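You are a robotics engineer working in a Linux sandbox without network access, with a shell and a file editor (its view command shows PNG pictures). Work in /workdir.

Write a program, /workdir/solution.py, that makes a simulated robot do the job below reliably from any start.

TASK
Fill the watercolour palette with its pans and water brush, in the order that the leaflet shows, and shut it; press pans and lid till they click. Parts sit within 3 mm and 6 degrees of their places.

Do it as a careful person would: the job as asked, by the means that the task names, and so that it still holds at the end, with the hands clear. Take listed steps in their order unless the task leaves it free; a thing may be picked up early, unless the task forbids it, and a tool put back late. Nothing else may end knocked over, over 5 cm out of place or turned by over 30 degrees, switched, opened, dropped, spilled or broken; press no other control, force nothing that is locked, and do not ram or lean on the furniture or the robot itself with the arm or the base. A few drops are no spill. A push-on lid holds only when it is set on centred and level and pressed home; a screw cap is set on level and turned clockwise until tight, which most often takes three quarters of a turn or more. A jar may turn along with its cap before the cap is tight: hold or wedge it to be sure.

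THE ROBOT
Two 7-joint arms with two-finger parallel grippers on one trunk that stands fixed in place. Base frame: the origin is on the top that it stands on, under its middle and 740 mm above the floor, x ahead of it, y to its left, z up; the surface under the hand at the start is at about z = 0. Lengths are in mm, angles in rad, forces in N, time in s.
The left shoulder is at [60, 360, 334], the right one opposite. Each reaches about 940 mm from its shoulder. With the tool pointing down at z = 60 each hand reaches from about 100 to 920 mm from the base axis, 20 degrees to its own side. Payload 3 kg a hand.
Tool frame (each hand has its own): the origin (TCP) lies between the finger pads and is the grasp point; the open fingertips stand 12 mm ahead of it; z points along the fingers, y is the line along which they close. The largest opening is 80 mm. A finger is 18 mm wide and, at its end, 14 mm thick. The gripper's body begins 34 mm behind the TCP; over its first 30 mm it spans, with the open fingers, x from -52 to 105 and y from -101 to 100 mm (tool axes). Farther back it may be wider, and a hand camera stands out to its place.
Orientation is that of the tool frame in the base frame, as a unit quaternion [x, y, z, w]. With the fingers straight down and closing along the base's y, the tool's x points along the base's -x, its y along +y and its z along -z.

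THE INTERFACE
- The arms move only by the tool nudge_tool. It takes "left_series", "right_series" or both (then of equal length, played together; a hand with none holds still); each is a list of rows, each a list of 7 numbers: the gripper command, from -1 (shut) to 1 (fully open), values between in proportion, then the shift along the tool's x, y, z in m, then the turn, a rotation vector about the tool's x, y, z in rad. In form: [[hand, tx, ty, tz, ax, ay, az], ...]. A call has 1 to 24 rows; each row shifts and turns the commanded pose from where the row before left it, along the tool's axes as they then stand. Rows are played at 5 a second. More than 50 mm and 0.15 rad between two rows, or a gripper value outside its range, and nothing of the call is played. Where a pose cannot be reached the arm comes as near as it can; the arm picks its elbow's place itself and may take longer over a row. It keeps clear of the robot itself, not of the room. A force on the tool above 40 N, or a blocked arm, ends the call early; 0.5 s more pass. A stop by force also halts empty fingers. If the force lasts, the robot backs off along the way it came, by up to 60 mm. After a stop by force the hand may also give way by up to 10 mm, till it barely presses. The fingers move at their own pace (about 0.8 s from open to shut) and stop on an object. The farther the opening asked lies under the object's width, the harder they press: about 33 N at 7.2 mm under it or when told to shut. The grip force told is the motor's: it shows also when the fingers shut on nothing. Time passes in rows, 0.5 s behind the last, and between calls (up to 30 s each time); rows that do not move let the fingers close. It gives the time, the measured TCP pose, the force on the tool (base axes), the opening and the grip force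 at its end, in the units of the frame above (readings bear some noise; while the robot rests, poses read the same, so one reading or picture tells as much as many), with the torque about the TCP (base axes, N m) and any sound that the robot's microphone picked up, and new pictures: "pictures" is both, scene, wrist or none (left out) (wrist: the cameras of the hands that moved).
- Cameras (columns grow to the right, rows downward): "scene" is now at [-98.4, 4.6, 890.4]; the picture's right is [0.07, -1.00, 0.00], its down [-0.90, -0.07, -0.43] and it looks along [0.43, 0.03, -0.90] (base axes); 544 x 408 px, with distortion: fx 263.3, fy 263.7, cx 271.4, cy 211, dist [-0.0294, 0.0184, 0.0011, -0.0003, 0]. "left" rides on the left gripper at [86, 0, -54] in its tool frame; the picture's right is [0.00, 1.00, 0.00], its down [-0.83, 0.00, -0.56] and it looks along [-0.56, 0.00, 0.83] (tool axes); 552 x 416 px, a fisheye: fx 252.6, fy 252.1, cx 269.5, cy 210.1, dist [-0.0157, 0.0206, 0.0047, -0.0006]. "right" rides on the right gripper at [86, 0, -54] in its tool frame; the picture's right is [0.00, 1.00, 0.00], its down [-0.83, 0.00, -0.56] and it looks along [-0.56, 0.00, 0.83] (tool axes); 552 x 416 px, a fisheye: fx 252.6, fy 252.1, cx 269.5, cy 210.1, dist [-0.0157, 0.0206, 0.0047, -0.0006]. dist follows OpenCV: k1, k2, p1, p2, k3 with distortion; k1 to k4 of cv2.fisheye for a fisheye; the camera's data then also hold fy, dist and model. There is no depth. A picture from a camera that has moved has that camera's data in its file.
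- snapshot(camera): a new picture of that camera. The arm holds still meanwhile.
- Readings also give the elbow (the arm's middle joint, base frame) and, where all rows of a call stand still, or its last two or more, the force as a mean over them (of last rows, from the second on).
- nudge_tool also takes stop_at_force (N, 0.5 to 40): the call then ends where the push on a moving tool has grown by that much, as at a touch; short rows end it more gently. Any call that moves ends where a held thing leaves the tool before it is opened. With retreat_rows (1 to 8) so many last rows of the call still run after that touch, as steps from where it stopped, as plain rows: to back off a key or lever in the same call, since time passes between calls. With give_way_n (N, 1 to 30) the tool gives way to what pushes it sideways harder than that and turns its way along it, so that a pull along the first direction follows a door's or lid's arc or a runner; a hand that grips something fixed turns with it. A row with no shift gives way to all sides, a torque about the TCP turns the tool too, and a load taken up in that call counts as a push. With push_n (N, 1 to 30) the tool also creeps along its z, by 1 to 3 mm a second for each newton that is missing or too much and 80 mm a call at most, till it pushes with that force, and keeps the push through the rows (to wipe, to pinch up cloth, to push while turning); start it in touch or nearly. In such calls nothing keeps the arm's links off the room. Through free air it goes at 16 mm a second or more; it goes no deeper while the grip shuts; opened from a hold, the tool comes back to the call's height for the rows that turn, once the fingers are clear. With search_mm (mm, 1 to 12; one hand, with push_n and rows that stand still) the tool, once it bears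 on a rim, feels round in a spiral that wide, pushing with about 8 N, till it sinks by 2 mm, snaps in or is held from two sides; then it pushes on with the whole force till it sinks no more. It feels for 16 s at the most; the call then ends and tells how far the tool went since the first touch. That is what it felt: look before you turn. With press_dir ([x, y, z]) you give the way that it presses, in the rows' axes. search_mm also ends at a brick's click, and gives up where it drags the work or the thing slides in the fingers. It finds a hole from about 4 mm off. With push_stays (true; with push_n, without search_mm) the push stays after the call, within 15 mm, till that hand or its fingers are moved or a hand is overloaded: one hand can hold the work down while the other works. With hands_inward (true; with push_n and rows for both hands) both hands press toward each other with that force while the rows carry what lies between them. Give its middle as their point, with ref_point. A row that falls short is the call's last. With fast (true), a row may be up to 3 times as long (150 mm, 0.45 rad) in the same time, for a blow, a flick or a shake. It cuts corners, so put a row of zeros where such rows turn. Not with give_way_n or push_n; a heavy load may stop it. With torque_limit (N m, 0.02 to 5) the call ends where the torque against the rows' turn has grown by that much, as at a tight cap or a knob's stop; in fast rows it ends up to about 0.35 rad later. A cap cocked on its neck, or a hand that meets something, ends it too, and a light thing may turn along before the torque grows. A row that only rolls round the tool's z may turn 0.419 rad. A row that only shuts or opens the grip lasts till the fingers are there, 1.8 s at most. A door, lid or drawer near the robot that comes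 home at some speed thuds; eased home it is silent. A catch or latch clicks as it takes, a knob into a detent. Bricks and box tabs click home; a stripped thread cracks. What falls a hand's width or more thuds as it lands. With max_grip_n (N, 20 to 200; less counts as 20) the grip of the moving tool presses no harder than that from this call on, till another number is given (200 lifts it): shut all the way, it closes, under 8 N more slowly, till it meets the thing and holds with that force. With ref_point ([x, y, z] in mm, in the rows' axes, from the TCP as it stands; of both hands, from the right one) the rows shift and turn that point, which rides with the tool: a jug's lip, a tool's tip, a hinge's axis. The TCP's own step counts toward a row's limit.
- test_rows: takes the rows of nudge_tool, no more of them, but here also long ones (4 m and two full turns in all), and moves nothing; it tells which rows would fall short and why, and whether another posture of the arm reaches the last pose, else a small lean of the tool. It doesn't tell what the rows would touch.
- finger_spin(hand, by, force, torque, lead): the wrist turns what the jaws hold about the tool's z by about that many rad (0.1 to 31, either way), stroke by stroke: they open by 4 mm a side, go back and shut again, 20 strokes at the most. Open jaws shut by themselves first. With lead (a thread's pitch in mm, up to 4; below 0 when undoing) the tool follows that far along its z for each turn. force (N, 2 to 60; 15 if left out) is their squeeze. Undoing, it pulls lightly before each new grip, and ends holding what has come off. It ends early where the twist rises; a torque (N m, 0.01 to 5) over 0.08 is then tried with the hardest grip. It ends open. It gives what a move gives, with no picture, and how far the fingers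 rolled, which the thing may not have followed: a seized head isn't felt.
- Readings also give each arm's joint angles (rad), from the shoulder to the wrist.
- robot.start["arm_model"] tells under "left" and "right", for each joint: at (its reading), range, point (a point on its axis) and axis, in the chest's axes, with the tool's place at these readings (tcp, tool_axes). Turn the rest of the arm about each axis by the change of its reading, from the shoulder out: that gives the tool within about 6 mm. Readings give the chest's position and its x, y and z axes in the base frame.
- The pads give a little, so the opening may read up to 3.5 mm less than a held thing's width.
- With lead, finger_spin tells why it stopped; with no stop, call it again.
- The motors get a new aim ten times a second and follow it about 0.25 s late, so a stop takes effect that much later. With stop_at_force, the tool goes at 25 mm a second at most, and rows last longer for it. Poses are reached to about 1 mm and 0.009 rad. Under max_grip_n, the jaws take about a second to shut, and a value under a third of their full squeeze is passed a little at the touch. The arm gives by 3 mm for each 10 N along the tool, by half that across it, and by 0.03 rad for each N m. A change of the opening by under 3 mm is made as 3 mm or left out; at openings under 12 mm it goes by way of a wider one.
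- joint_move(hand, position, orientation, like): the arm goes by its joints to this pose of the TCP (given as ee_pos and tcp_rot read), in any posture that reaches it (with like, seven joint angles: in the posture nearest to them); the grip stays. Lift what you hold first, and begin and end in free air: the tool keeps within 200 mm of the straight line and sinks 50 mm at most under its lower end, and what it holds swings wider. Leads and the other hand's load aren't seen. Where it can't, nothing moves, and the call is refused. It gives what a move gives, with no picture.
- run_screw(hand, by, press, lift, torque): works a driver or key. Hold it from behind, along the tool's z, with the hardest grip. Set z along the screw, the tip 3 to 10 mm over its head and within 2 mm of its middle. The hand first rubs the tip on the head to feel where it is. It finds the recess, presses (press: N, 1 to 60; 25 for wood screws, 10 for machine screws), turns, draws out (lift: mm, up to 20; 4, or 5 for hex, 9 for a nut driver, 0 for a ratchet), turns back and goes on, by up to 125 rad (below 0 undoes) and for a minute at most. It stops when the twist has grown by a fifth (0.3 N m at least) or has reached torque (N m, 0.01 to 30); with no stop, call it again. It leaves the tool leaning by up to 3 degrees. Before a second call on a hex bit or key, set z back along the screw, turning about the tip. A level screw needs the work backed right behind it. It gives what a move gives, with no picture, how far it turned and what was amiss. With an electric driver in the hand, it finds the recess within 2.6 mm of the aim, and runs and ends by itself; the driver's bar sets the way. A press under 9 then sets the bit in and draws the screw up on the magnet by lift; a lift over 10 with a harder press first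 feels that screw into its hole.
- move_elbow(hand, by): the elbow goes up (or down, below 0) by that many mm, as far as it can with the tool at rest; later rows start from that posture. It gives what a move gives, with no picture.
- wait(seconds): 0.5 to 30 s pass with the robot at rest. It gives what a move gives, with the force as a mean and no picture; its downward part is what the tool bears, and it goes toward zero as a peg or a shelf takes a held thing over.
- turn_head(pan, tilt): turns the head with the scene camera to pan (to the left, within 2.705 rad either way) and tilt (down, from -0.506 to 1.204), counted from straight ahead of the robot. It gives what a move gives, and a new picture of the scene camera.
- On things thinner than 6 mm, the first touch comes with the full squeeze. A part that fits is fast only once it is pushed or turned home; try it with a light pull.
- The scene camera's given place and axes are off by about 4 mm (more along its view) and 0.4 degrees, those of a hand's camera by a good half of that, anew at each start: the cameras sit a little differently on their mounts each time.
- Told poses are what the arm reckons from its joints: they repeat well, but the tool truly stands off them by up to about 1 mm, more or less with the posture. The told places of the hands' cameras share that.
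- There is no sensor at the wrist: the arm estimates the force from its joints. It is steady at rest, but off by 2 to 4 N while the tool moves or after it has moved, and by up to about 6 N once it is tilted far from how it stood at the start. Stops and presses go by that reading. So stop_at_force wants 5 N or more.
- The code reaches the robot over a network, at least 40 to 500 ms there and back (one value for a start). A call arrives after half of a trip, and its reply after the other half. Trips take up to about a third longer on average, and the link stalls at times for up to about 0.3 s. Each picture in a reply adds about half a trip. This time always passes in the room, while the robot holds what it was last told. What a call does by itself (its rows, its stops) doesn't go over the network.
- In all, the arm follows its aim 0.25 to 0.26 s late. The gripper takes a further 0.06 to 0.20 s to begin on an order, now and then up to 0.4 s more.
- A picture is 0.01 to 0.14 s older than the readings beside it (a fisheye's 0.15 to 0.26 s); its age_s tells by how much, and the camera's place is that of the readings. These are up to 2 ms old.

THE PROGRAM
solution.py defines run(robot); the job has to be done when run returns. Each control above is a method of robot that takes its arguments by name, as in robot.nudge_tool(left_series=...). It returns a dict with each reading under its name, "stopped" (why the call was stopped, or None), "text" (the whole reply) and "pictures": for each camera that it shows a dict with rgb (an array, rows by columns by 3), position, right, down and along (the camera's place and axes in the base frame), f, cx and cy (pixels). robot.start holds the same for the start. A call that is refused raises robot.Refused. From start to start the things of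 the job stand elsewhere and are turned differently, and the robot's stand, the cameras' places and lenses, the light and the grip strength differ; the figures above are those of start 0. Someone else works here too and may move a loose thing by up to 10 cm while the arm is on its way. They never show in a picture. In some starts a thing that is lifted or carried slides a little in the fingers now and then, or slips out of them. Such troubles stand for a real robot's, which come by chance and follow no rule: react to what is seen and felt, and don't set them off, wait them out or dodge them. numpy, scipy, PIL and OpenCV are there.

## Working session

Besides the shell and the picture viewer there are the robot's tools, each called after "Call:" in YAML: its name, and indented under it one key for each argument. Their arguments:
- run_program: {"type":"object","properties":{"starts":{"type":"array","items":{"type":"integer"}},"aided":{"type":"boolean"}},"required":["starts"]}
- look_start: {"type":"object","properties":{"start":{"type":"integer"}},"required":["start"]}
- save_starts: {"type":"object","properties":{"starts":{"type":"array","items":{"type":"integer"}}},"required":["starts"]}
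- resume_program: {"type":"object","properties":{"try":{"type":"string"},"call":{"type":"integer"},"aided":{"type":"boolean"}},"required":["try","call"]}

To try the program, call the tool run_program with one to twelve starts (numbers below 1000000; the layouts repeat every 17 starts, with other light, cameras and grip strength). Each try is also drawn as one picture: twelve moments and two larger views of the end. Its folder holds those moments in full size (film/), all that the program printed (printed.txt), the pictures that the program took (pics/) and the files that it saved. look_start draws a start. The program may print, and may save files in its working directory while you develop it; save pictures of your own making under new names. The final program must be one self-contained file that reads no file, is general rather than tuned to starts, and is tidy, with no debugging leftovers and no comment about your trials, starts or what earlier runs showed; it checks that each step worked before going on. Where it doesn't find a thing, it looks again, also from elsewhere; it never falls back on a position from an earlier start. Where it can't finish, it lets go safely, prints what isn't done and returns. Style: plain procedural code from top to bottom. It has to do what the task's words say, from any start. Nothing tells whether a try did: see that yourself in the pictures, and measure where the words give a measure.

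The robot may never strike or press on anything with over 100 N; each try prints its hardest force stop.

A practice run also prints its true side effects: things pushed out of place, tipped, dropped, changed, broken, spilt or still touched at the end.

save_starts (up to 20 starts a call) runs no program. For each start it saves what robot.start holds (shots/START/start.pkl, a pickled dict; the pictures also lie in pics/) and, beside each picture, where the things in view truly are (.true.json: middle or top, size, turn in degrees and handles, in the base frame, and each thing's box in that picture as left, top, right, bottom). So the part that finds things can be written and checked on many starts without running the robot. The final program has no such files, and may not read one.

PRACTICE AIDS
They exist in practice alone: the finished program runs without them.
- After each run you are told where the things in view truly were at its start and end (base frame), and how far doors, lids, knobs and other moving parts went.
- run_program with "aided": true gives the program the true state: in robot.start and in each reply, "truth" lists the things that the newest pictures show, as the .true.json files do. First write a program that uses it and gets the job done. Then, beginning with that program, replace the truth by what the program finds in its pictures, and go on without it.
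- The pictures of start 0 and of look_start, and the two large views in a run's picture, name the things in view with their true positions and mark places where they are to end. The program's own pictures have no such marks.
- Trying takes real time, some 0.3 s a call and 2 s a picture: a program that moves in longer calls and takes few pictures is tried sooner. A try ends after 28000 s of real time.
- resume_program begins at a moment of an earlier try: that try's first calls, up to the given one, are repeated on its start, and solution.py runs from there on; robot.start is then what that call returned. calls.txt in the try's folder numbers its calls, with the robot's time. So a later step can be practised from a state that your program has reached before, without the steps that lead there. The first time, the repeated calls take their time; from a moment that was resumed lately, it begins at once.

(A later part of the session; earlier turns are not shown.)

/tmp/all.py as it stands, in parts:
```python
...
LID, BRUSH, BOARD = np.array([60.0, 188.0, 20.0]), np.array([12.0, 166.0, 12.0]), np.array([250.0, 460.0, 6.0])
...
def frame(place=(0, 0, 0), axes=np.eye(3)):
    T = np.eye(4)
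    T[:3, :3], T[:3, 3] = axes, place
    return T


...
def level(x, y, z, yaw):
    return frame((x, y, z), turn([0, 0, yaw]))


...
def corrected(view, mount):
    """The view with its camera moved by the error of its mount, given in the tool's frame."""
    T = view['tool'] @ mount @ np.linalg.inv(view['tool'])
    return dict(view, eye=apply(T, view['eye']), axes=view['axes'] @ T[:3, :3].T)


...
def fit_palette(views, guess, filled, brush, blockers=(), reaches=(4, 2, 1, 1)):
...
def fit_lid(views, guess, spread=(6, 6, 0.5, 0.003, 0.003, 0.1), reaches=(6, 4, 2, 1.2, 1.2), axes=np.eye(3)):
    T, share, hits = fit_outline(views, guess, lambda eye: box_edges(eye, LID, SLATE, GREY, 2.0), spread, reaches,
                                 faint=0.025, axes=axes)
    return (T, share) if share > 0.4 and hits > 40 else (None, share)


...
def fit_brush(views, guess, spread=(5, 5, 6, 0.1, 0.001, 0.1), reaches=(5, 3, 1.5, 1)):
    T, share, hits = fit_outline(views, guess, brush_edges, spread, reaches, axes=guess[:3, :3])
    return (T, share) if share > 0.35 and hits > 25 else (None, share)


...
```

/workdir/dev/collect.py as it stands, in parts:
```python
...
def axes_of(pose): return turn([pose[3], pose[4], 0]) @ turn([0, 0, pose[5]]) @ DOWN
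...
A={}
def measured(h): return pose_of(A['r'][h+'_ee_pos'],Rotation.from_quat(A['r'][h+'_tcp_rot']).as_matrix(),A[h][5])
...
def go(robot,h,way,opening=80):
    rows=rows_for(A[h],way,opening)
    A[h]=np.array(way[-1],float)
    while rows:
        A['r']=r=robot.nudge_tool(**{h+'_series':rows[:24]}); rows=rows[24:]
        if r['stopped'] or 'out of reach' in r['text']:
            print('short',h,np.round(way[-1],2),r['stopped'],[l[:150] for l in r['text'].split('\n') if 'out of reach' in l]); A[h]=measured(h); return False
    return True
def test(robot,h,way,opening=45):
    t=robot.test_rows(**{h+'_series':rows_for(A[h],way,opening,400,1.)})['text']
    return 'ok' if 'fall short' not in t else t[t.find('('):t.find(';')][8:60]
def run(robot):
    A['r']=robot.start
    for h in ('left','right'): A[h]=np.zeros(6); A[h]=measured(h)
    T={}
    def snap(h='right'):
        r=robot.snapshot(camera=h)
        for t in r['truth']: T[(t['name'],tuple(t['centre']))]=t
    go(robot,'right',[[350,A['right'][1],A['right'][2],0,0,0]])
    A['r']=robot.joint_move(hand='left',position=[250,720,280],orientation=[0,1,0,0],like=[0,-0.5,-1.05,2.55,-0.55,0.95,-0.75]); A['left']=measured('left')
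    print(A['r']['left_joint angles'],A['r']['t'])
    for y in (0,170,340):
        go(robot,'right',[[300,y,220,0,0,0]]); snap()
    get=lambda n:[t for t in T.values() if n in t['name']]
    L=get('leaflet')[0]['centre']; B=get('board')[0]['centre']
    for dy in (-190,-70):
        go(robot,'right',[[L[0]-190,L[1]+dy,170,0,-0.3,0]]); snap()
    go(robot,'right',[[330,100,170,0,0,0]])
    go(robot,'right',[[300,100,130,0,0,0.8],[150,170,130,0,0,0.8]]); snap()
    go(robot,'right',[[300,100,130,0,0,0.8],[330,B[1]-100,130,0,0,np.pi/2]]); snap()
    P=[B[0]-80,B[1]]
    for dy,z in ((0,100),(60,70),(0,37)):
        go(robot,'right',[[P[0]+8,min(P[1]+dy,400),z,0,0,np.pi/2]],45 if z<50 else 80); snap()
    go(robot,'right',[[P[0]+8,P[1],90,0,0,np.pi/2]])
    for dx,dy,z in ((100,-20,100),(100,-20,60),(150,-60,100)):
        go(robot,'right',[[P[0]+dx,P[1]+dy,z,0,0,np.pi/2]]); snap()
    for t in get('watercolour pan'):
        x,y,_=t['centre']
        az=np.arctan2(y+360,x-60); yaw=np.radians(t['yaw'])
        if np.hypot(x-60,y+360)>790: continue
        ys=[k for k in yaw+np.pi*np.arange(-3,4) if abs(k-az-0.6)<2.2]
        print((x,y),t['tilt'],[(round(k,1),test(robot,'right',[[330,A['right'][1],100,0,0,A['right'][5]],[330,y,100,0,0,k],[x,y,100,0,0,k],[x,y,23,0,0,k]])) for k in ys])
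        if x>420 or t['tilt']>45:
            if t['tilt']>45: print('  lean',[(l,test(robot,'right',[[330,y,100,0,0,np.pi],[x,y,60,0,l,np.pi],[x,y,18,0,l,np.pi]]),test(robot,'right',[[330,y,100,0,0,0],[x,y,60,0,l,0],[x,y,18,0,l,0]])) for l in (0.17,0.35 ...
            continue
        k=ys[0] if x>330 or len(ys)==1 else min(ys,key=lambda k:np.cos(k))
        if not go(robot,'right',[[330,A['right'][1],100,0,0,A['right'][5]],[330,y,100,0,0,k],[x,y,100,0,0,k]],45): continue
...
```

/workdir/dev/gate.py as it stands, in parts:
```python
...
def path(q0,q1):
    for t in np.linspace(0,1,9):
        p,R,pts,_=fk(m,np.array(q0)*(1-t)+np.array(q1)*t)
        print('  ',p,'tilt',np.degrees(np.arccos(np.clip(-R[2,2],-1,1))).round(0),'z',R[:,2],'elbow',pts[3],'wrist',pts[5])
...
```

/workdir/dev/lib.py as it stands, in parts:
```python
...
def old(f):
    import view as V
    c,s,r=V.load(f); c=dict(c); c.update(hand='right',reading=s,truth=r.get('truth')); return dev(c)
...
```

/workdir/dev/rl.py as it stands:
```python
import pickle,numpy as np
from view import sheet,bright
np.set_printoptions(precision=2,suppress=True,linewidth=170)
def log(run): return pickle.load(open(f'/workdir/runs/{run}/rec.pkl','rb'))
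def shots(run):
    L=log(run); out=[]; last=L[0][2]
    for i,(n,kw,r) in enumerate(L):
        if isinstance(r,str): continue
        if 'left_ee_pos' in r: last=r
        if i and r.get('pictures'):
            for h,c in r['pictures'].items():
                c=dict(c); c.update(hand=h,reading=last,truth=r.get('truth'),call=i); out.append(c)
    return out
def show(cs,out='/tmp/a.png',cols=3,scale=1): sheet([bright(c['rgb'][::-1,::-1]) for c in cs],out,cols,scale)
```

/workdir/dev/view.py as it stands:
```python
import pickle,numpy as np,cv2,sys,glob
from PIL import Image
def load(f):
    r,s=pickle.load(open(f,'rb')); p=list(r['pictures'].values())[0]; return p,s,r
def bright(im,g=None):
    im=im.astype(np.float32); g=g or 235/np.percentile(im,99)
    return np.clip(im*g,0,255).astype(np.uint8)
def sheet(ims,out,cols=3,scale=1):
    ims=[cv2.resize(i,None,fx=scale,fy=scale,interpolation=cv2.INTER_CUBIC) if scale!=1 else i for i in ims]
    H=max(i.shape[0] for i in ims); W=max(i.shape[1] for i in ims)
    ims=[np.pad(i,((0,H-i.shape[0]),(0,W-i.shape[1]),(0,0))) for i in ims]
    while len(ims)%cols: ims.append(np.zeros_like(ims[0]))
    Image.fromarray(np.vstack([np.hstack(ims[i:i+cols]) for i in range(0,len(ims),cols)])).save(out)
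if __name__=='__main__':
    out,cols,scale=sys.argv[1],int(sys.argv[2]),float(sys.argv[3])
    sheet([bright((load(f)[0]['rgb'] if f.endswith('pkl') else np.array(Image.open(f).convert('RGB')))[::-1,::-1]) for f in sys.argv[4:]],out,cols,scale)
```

View /tmp/a.png

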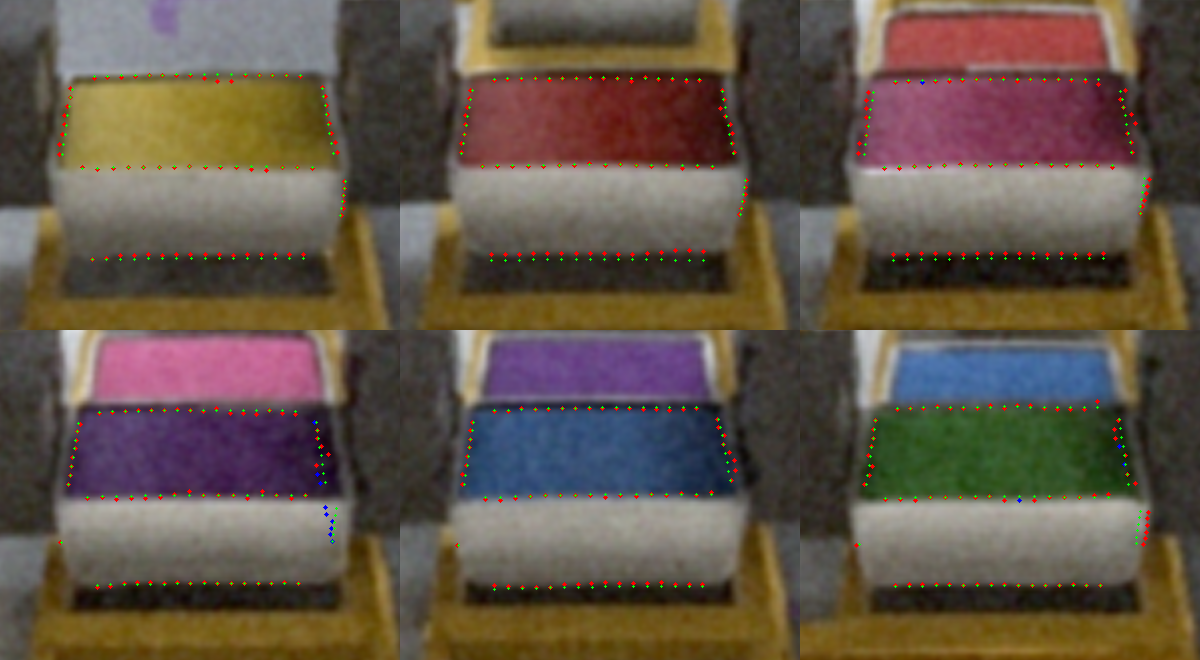

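```bash
cd /workdir/dev; cut -c1-150 ../runs/007_start0/printed.txt | tail -42; python view.py /tmp/a.png 3 0.75 ../runs/007_start0/snap_0[34]_brush.pkl ../runs/007_start0/snap_09_lid.pkl ../runs/007_start0/snap_1[0-2]_lid.pkl
```

```text
(3, 0, 0)
move right [264. 141.  33.] err [0.3 0.5 3.7] [0.    0.003 0.   ] None F [-0.6, 0.7, 8.1] w 59.3 t 162.3  []
move right [261. 144.  40.] err [0.3 0.3 0.4] [-0.    -0.003  0.   ] None F [-0.5, 0.4, -0.3] w 59.3 t 163.2  []
(0, 3, 0)
move right [261. 144.  33.] err [0.9 1.2 3.9] [ 0.     0.    -0.003] None F [-1.0, -1.1, 7.8] w 59.3 t 164.5  []
move right [263. 141.  40.] err [0.3 0.1 0.1] [0. 0. 0.] None F [-1.9, 0.0, 0.7] w 59.3 t 165.4  []
(2, 0, 0)
move right [263. 141.  33.] err [0.8 0.7 3.9] [0.    0.006 0.   ] None F [-0.9, -1.8, 7.5] w 59.3 t 166.7  []
move right [261. 143.  40.] err [-0.1  0.1  1.2] [-0.001 -0.001 -0.001] None F [1.5, 0.9, -0.5] w 59.3 t 167.5  []
(0, 2, 0)
move right [261. 143.  33.] err [0.8 0.4 4.2] [ 0.     0.    -0.001] None F [-1.0, -2.1, 7.4] w 59.3 t 168.8  []
move right [259. 141.  40.] err [ 0.6 -0.3  1.1] [-0.001 -0.001  0.   ] None F [-1.3, 0.2, 0.5] w 59.3 t 169.7  []
(-2, 0, 0)
move right [259. 141.  33.] err [0.6 0.3 3.8] [-0.    -0.008 -0.003] None F [-0.4, -1.2, 7.0] w 59.3 t 171.0  []
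move right [261. 139.  40.] err [0.2 0.2 1.2] [0. 0. 0.] None F [-0.8, -0.2, -0.7] w 59.3 t 171.9  []
(0, -2, 0)
move right [261. 139.  33.] err [0.6 0.4 4. ] [ 0.     0.    -0.003] None F [-3.6, -0.8, 6.6] w 59.3 t 173.2  []
move right [261. 141.  40.] err [-0.4  0.1  0.8] [-0.001 -0.001 -0.004] None F [-0.5, 0.0, -1.3] w 59.3 t 174.1  []
(0, 0, 0.02)
move right [261. 141.  33.] err [0.7 0.3 4. ] [-0.001  0.001 -0.004] None F [-2.0, -1.4, 7.3] w 59.3 t 175.3  []
move right [262. 141.  40.] err [ 0.  -0.9  0.9] [-0.003  0.    -0.003] None F [-1.2, 0.5, -0.2] w 59.3 t 176.2  []
(1, 0, 0)
move right [262. 141.  33.] err [0.5 0.7 4.2] [-0.001  0.004  0.   ] None F [0.0, -0.2, 8.0] w 59.3 t 177.5  []
move right [261. 142.  40.] err [0.5 0.2 1.2] [-0.003  0.    -0.001] None F [-0.6, -1.1, -0.4] w 59.3 t 178.4  []
(0, 1, 0)
move right [261. 142.  33.] err [0.8 0.4 4.1] [ 0.     0.    -0.001] None F [-1.2, -1.5, 8.0] w 59.3 t 179.6  []
move right [261. 141.  40.] err [-0.2  0.1  1.5] [ 0.     0.    -0.003] None F [-0.3, -0.2, -0.2] w 59.3 t 180.5  []
(0, 0, 0.01)
move right [261. 141.  33.] err [0.1 0.1 1.6] [ 0.     0.    -0.004] None F [-0.4, 0.0, 0.8] w 59.3 t 181.8  []
move right [261. 141.  40.] err [-0.2  0.1  1.4] [-0.003  0.    -0.001] None F [-0.5, -0.2, 0.1] w 59.3 t 182.7  []
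(0, 0, 0)
move right [261. 141.  33.] err [0.3 0.3 1.3] [-0.003  0.    -0.001] None F [-0.9, 0.9, -0.2] w 59.3 t 184.0  []
   truth [('tte lid', [261.0, 141.0, 23.0], -90.0, 0), ('palette', [261.0, 142.0, 11.0], -90.0, 0), ('leaflet', [613.0, 56.0, 133.0], -91.0, 0)]
move right [261. 141.  31.] err [0.3 0.2 1.3] [-0.003  0.    -0.001] None F [-0.2, -0.1, 1.4] w 59.3 t 185.1  []
move right [261. 141.  29.] err [0.3 0.5 2.2] [-0.003  0.    -0.001] None F [-0.9, -0.3, 2.7] w 59.3 t 186.0  []
move right [261. 141.  27.] err [0.4 0.5 4.2] [-0.003  0.    -0.001] None F [-0.9, -0.7, 5.5] w 59.3 t 186.9  []
move right [261. 141.  25.] err [0.4 0.5 6. ] [-0.001 -0.001  0.   ] None F [-1.6, -0.2, 10.0] w 59.3 t 187.8  []
move right [261. 141.  23.] err [0.3 0.6 7.3] [-0.003  0.     0.   ] None F [-2.9, -2.3, 14.0] w 59.3 t 188.6  ['heard: snap']
move right [261. 141.  29.] err [0.4 0.6 1.3] [-0.003  0.     0.   ] None F [-0.4, 0.4, 1.5] w 59.3 t 189.5  []
move right [261. 141.  29.] err [0.4 0.6 1.2] [-0.003  0.     0.   ] None F [-0.3, -0.1, 0.8] w 80.1 t 190.8  []
move right [261. 141.  90.] err [ 0.5 -0.8  1.5] [-0.001 -0.001  0.   ] None F [0.6, -0.6, 0.5] w 80.1 t 191.9  []
   truth [('r brush', [245.0, 142.0, 18.0], 180.0, 90), ('tte lid', [261.0, 142.0, 19.0], -90.0, 0), ('palette', [261.0, 142.0, 11.0], -90.0, 0), ('le
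```

View /tmp/a.png

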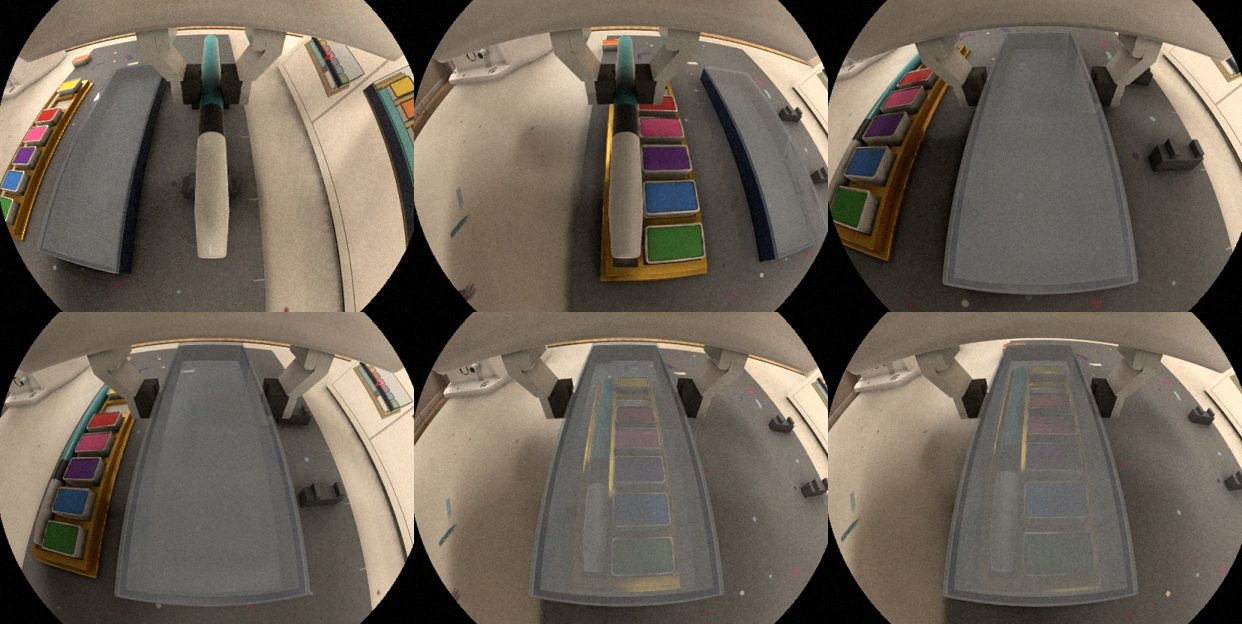

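```bash
cd /workdir/dev; cat > t5.py <<'E'
from lib import *
import glob
M=frame([0.18,-0.53,-3.2]); ims=[]
for f in sorted(glob.glob('../runs/007_start0/snap*.pkl')):
    v=corrected(old(f),M); name='brush' if 'brush' in f else 'lid'
    t=[t for t in v['truth'] if t['name'].endswith(name)][0]; p=[t for t in v['truth'] if t['name'].endswith('r palette')]
    G=level(*t['centre'],0)@frame((0,2,0))
    if name=='brush': T,sh=fit_brush([v],G,(1,5,1,0.1,0.001,0.03))
    else: T,sh=fit_lid([v],G,(1,5,1,0.1,0.01,0.03))
    P,ps=fit_palette([v],level(261,141,11,0),7,name=='lid',[(G,BRUSH if name=='brush' else LID)])
    g=lambda T:(T[:3,3],np.degrees(Rotation.from_matrix(T[:3,:3]).as_rotvec())) if T is not None else (None,)
    print(f[-12:-4],v['tool'][:3,3].round(),round(v['opening']),t['centre'],*g(T),round(sh,2),'| pal',p and p[0]['centre'],*g(P),round(ps,2))
E
python t5.py
```

```text
00_brush [437. 140.  70.] 30 [436.0, 141.0, 24.0] [436.57 140.28  25.39] [ 0.81 -0.    0.29] 0.98 | pal [261.0, 142.0, 11.0] [261.02 141.17  10.93] [-0.02 -0.    0.01] 0.99
01_brush [436. 140.  33.] 30 [436.0, 141.0, 24.0] [436.07 140.07  24.8 ] [0.36 0.   0.3 ] 0.83 | pal [261.0, 142.0, 11.0] [259.86 141.    10.82] [-0.   -0.01 -0.11] 1.0
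02_brush [436. 140.  33.] 11 [436.0, 141.0, 24.0] [436.15 140.43  24.6 ] [-0.38 -0.    0.29] 0.85 | pal [261.0, 142.0, 11.0] [259.44 141.    10.86] [-0.01 -0.01 -0.23] 1.0
03_brush [436. 140.  60.] 11 [436.0, 141.0, 51.0] [435.93 140.42  51.74] [-0.65 -0.    0.3 ] 0.88 | pal [261.0, 142.0, 11.0] [260.62 141.53  11.45] [-0.04  0.   -0.09] 0.96
04_brush [245. 141.  61.] 11 [245.0, 142.0, 52.0] [245.   141.44  52.47] [-0.19 -0.    0.3 ] 0.83 | pal [261.0, 142.0, 11.0] [260.66 141.28  11.92] [-0.11  0.01  0.44] 0.75
05_brush [245. 141.  36.] 11 [245.0, 142.0, 27.0] [244.9  141.81  28.19] [-0.37 -0.    0.28] 1.0 | pal [261.0, 142.0, 11.0] [260.71 141.52  12.04] [0.   0.01 0.32] 0.97
06_brush [244. 141.  70.] 18 [245.0, 142.0, 18.0] [245.14 141.33  19.91] [ 0.69 -0.    0.42] 1.0 | pal [261.0, 142.0, 11.0] [261.75 141.01  12.36] [-0.22  0.08 -0.1 ] 0.78
p_07_lid [360. 140.  80.] 80 [360.0, 141.0, 16.0] [360.62 139.73  15.35] [-0.03  0.19  0.11] 0.94 | pal [261.0, 142.0, 11.0] [262.51 140.11  11.73] [0.   0.01 0.21] 0.99
p_08_lid [360. 141.  27.] 80 [360.0, 141.0, 16.0] [360.09 140.02  16.01] [-0.35  0.07  0.17] 0.71 | pal [261.0, 142.0, 11.0] None 1.0
p_09_lid [360. 140.  27.] 59 [360.0, 141.0, 16.0] [360.17 140.34  16.15] [-0.35  0.02  0.19] 0.82 | pal [261.0, 142.0, 11.0] None 0.98
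p_10_lid [360. 140.  60.] 59 [360.0, 140.0, 49.0] [357.49 140.89  54.57] [-0.73  0.24  0.07] 0.78 | pal [261.0, 142.0, 11.0] [261.7  140.35  11.53] [0.02 0.01 0.26] 1.0
p_11_lid [261. 141.  60.] 59 [261.0, 141.0, 49.0] [261.23 140.92  48.83] [-0.43  0.07  0.22] 0.88 | pal [261.0, 142.0, 11.0] None 0.0
p_12_lid [261. 141.  47.] 59 [261.0, 141.0, 36.0] [261.46 141.13  36.08] [-0.33  0.09  0.24] 0.88 | pal [261.0, 142.0, 11.0] None 0.0
p_13_lid [261. 141.  34.] 59 [261.0, 141.0, 23.0] [260.95 141.43  23.36] [-0.11  0.08  0.22] 0.93 | pal [261.0, 142.0, 11.0] None 0.0
p_14_lid [262. 140.  92.] 80 [261.0, 142.0, 19.0] [261.59 141.11  18.59] [-0.39  0.05  0.19] 0.92 | pal [261.0, 142.0, 11.0] None 0.0
```

```bash
cd /workdir/dev; python - <<'E'
s=open('collect.py').read()
s=s[:s.index('def run(robot)')]+'''
def run(robot):
    A['r']=robot.start
    for h in ('left','right'): A[h]=np.zeros(6); A[h]=measured(h)
    go(robot,'right',[[350,A['right'][1],A['right'][2],0,0,0]])
    A['r']=robot.joint_move(hand='left',position=[250,720,280],orientation=[0,1,0,0],like=[0,-0.5,-1.05,2.55,-0.55,0.95,-0.75]); A['left']=measured('left')
    Q=np.pi/2
    go(robot,'right',[[330,250,80,0,0,Q]])
    print(A['r']['right_tcp_rot'],A['r']['right_ee_pos'])
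    def t(h,p,o):
        r=test(robot,h,[[330,p[1]-20*(h=='right'),70,0,0,p[5]],[p[0],p[1],62,*p[3:]],p],o)
        return 'ok' if r=='ok' else 'X' if 'meet' in r or 'itself' in r else r[:14]
    for x,z,o in ((243,36,18),(260,28,80),(210,28,80),(193,36,18)):
        for y in (240,290,360,390):
            print(x,y,[t('right',[x,y,z,a,b,Q],o) for a,b in ((0,0),(0.25,0),(0.45,0),(0,0.15),(0.2,0.15),(0.2,0.3))])
    print(test(robot,'right',[[330,370,70,0,0,Q],[193,360,36,0,0,Q]]))
    go(robot,'right',[[330,250,150,0,0,Q],[330,0,200,0,0,0],[400,-250,280,0,0,0]])
    print(go(robot,'left',[[340,560,180,0,0,0.8],[370,360,100,0,0,Q]]),A['r']['left_joint angles'])
    q=Rotation.from_matrix(axes_of([0,0,0,0,0,Q])).as_quat().tolist()
    A['r']=robot.joint_move(hand='left',position=[300,360,100],orientation=q,like=[-1.2,0.36,1.44,2.78,2.26,-0.47,-0.52]); A['left']=measured('left')
    print(A['r']['left_joint angles'])
    for x,z,o in ((243,36,18),(260,28,80),(268,22,30)):
        for y in (290,360,390,420,465):
            print('near',x,y,[t('left',[x,y,z,a,b,Q],o) for a,b in ((0,0),(0,0.15),(0,0.3))])
    A['r']=robot.joint_move(hand='left',position=[370,360,100],orientation=q,like=[0,-0.12,0,3.0,0,0.26,1.57]); A['left']=measured('left')
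    print(go(robot,'left',[[340,560,180,0,0,0.8],[250,720,280,0,0,0]]),A['r']['left_joint angles'],A['r']['left_elbow'])
    print(go(robot,'left',[[340,560,180,0,0,0.8],[370,360,100,0,0,Q]]),A['r']['left_joint angles'])
'''
open('../solution.py','w').write(s)
E
```

```text
(no output)
```

Call:
run_program:
  starts: [5]
  aided: true

```text
start 5: the program ran to its end; ended at 40 s after 151 calls; force stops 0; side effects: none; picture: runs/010_start5/film.png
truly, at the start (base frame, mm): water brush middle [436.0, 390.0, 24.0], turned -180.0 degrees; watercolour pan middle [206.0, 193.0, 10.0], turned 67.0 degrees; watercolour pan middle [203.0, 552.0, 9.0], turned 22.0 degrees; watercolour pan middle [287.0, 213.0, 12.0], turned 153.0 degrees; watercolour pan middle [449.0, 511.0, 12.0], turned 148.0 degrees; watercolour pan middle [439.0, 212.0, 12.0], turned 83.0 degrees; watercolour pan middle [462.0, 572.0, 12.0], turned -15.0 degrees; watercolour pan middle [415.0, 562.0, 12.0], turned -131.0 degrees; palette lid middle [360.0, 390.0, 16.0], turned -90.0 degrees; small board middle [340.0, 390.0, 12.0], turned -90.0 degrees; watercolour palette middle [260.0, 390.0, 11.0], turned -90.0 degrees; pocket palette leaflet middle [600.0, 311.0, 133.0], turned -93.0 degrees; yellow t-shirt middle [310.0, -48.0, 18.0], its own corners (two of the hem, then the upper outer ends) [[355.0, 16.0, 1.0], [324.0, 77.0, 2.0], [250.0, 6.0, 44.0], [391.0, 22.0, 16.0]], the middle of its top edge [319.0, -133.0, 34.0], 29% lying open
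truly, at the end (base frame, mm): water brush middle [436.0, 390.0, 24.0], turned -180.0 degrees; watercolour pan middle [206.0, 193.0, 10.0], turned 67.0 degrees; watercolour pan middle [203.0, 552.0, 9.0], turned 22.0 degrees; watercolour pan middle [287.0, 213.0, 12.0], turned 153.0 degrees; watercolour pan middle [449.0, 511.0, 12.0], turned 148.0 degrees; watercolour pan middle [439.0, 212.0, 12.0], turned 83.0 degrees; watercolour pan middle [462.0, 572.0, 12.0], turned -15.0 degrees; watercolour pan middle [415.0, 562.0, 12.0], turned -131.0 degrees; palette lid middle [360.0, 390.0, 16.0], turned -90.0 degrees; small board middle [340.0, 390.0, 12.0], turned -90.0 degrees; watercolour palette middle [260.0, 390.0, 11.0], turned -90.0 degrees; pocket palette leaflet middle [600.0, 311.0, 133.0], turned -93.0 degrees; folded teal t-shirt middle [350.0, -383.0, 31.0], turned -89.0 degrees; folded teal t-shirt middle [358.0, -378.0, 10.0], turned -91.0 degrees; yellow t-shirt middle [310.0, -48.0, 18.0], its own corners (two of the hem, then the upper outer ends) [[355.0, 16.0, 1.0], [324.0, 77.0, 2.0], [250.0, 6.0, 44.0], [391.0, 22.0, 16.0]], the middle of its top edge [319.0, -133.0, 34.0], 29% lying open
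[0.709, -0.705, -0.001, 0.0] [330.1, 249.8, 81.3]
243 240 ['ok', 'ok', 'ok', 'ok', 'ok', 'ok']
243 290 ['X', 'ok', 'ok', 'ok', 'ok', 'ok']
243 360 ['X', 'X', 'X', 'X', 'X', 'X']
243 390 ['X', 'X', 'X', 'X', 'X', 'ok']
260 240 ['ok', 'ok', 'ok', 'ok', 'ok', 'ok']
260 290 ['ok', 'ok', 'ok', 'ok', 'ok', 'ok']
260 360 ['X', 'X', 'X', 'ok', 'ok', 'ok']
260 390 ['ok', 'X', 'X', 'ok', 'ok', 'ok']
210 240 ['ok', 'ok', 'ok', 'ok', 'ok', 'ok']
210 290 ['X', 'X', 'X', 'X', 'X', 'X']
210 360 ['X', 'X', 'X', 'X', 'X', 'X']
210 390 ['X', 'X', 'X', 'X', 'X', 'X']
193 240 ['ok', 'ok', 'ok', 'ok', 'ok', 'ok']
193 290 ['X', 'X', 'X', 'X', 'X', 'X']
193 360 ['X', 'X', 'X', 'X', 'X', 'X']
193 390 ['X', 'X', 'X', 'X', 'X', 'X']
the arm would meet the robot's body
True [0.054, -0.112, -0.07, 3.002, -0.068, 0.257, 1.628]
[-1.215, 0.365, 1.454, 2.789, 2.246, -0.469, -0.499]
near 243 290 ['X', 'ok', 'ok']
near 243 360 ['X', 'X', 'X']
near 243 390 ['X', 'X', 'ok']
near 243 420 ['X', 'ok', 'ok']
near 243 465 ['ok', 'ok', 'ok']
near 260 290 ['ok', 'ok', 'ok']
near 260 360 ["the arm can't ", 'ok', 'ok']
near 260 390 ['ok', 'ok', 'ok']
near 260 420 ['ok', 'ok', 'ok']
near 260 465 ['ok', 'ok', 'ok']
near 268 290 ['ok', 'ok', 'ok']
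near 268 360 ['ok', 'ok', 'ok']
near 268 390 ['ok', 'ok', 'ok']
near 268 420 ['ok', 'ok', 'ok']
near 268 465 ['ok', 'ok', 'ok']
True [-0.25, -0.518, -0.817, 2.574, -0.445, 0.99, -0.74] [-59.3, 392.0, 635.9]
True [-0.044, -0.12, 0.056, 3.002, 0.038, 0.262, 1.55]
```

```bash
cd /workdir; python - <<'E'
import pickle,glob
for d in sorted(glob.glob('shots/*'),key=lambda d:int(d.split('/')[1])):
    st=pickle.load(open(d+'/start.pkl','rb'))
    print(d,st['left_ee_pos'],st['left_tcp_rot'],st['right_ee_pos'],st['right_tcp_rot'],st['left_joint angles'])
E
python - <<'E'
import sys; sys.path.insert(0,'/workdir/dev')
from rl import *
L=log('009_start2'); print(L[1][2]['text'][:1500]); print([l[2]['text'][:600] for l in L if l[0]=='test_rows' and 'short' in l[2]['text']][:2])
E
```

```text
shots/0 [373.8, 561.1, 312.7] [0.0, 1.0, 0.0, 0.0] [484.4, 24.1, 250.1] [0.0, 1.0, 0.0, 0.0] [-0.565, -0.522, -0.003, 2.641, -0.002, 1.023, -0.567]
shots/1 [314.3, 470.3, 330.6] [0.0, 1.0, 0.0, 0.0] [530.6, 76.5, 318.2] [-0.001, 1.0, 0.0, 0.0] [0.016, -0.976, -0.377, 2.822, -0.323, 1.276, -0.105]
shots/2 [464.8, 494.2, 290.6] [0.0, 1.0, 0.0, 0.0] [601.2, 90.1, 261.8] [0.0, 1.0, 0.0, 0.0] [-0.319, -0.312, 0.0, 2.522, 0.0, 0.932, -0.319]
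shots/3 [442.5, 505.7, 330.1] [0.0, 1.0, 0.0, 0.0] [485.1, 17.2, 275.0] [0.0, 1.0, 0.0, 0.0] [-0.367, -0.419, 0.002, 2.51, 0.002, 1.052, -0.365]
shots/4 [381.6, 552.9, 256.3] [0.0, 1.0, 0.0, 0.0] [555.6, 69.3, 334.0] [-0.001, 1.0, 0.0, 0.0] [-0.572, -0.426, 0.035, 2.719, 0.017, 0.846, -0.553]
shots/5 [367.1, 461.5, 294.9] [-0.001, 1.0, 0.0, 0.001] [578.2, 78.5, 309.3] [-0.001, 1.0, 0.0, 0.0] [-0.346, -0.684, 0.028, 2.801, 0.021, 1.023, -0.333]
shots/6 [446.9, 474.4, 266.3] [0.0, 1.0, 0.0, 0.0] [516.5, 91.4, 262.3] [0.0, 1.0, 0.0, 0.0] [-0.335, -0.349, 0.049, 2.623, 0.021, 0.867, -0.304]
shots/7 [371.3, 550.7, 263.4] [0.0, 1.0, 0.0, 0.0] [520.0, 33.1, 257.2] [-0.001, 1.0, 0.0, 0.0] [-0.574, -0.473, 0.028, 2.738, 0.016, 0.876, -0.56]
shots/8 [332.1, 453.5, 311.4] [0.0, 1.0, 0.0, 0.0] [485.0, 15.7, 263.2] [0.0, 1.0, 0.0, 0.0] [0.077, -0.913, -0.387, 2.843, -0.328, 1.192, -0.042]
shots/9 [336.0, 423.6, 298.1] [0.0, 1.0, 0.0, -0.001] [621.7, 44.6, 319.2] [0.0, 1.0, 0.0, 0.0] [0.11, -0.899, -0.335, 2.883, -0.286, 1.147, 0.016]
shots/10 [360.8, 432.1, 270.3] [-0.001, 1.0, 0.0, 0.0] [556.8, 61.6, 337.6] [0.0, 1.0, 0.001, 0.0] [0.094, -0.738, -0.349, 2.873, -0.278, 0.995, -0.014]
shots/11 [386.4, 520.2, 348.0] [0.0, 1.0, 0.0, 0.0] [578.5, 86.2, 274.4] [0.0, 1.0, 0.0, 0.0] [-0.461, -0.59, 0.003, 2.597, 0.002, 1.134, -0.459]
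shots/12 [418.0, 535.4, 350.2] [0.0, 1.0, 0.0, 0.0] [554.0, 81.1, 345.1] [0.0, 1.0, 0.0, 0.0] [-0.461, -0.471, 0.005, 2.499, 0.002, 1.114, -0.457]
shots/13 [428.7, 517.0, 242.4] [-0.002, 1.0, -0.001, 0.0] [538.1, 77.5, 299.8] [-0.001, 1.0, 0.0, 0.0] [-0.415, -0.312, 0.012, 2.662, 0.009, 0.794, -0.407]
shots/14 [342.6, 467.4, 281.0] [-0.001, 1.0, -0.001, 0.0] [545.2, 75.1, 257.4] [0.0, 1.0, 0.0, 0.0] [0.115, -0.831, -0.49, 2.862, -0.403, 1.084, -0.031]
shots/15 [370.3, 490.1, 324.4] [-0.001, 1.0, 0.0, 0.0] [548.5, 110.8, 337.6] [0.0, 1.0, 0.0, 0.0] [-0.401, -0.667, 0.005, 2.712, 0.003, 1.096, -0.4]
shots/16 [430.9, 516.1, 344.0] [-0.001, 1.0, 0.0, 0.0] [607.3, 91.9, 293.5] [0.0, 1.0, 0.0, 0.0] [-0.401, -0.456, 0.003, 2.503, 0.002, 1.093, -0.398]
t: 1.9
left_ee_pos: [464.7, 494.1, 290.5]
left_tcp_rot: [0.0, 1.0, 0.0, 0.0]
left_force: [-0.3, 0.3, -0.2]
left_torque: [-0.01, -0.03, -0.04]
left_gripper_width: 80.0
left_grasp_force: 0.1
left_joint angles: [-0.319, -0.314, 0.0, 2.524, 0.0, 0.932, -0.319]
left_elbow: [41.8, 354.0, 660.0]
right_ee_pos: [349.5, 89.9, 261.8]
right_tcp_rot: [0.0, 1.0, 0.0, 0.001]
right_force: [-2.1, 0.4, -0.7]
right_torque: [-0.02, -0.3, 0.04]
right_gripper_width: 80.0
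right_grasp_force: 0.0
right_joint angles: [0.799, 0.044, 0.202, 2.208, -0.012, 0.89, 1.009]
right_elbow: [114.0, -281.0, 645.9]
right joints allow a turn about the tool's z of: [1.047, -4.538]
chest position: [-0.2, -0.0, 334.0]
chest axes: [[1.0, -0.0001, 0.0], [0.0001, 1.0, 0.0], [0.0, 0.0, 1.0]]
head pan, tilt: [0.344, 1.112]
['right hand would fall short: row 3, 4 (row 3: the arm would meet the other arm; short by 66.0 mm and 0.0 rad; no clear posture reaches the last pose from here)', "right hand would fall short: row 6, 7 (row 6: the arm would meet the robot's body; short by 11.0 mm and 0.0 rad; no clear posture reaches the last pose from here; it does with the tool turned by [-0.017, 0.262, 0.0] rad about the base axes)"]
```

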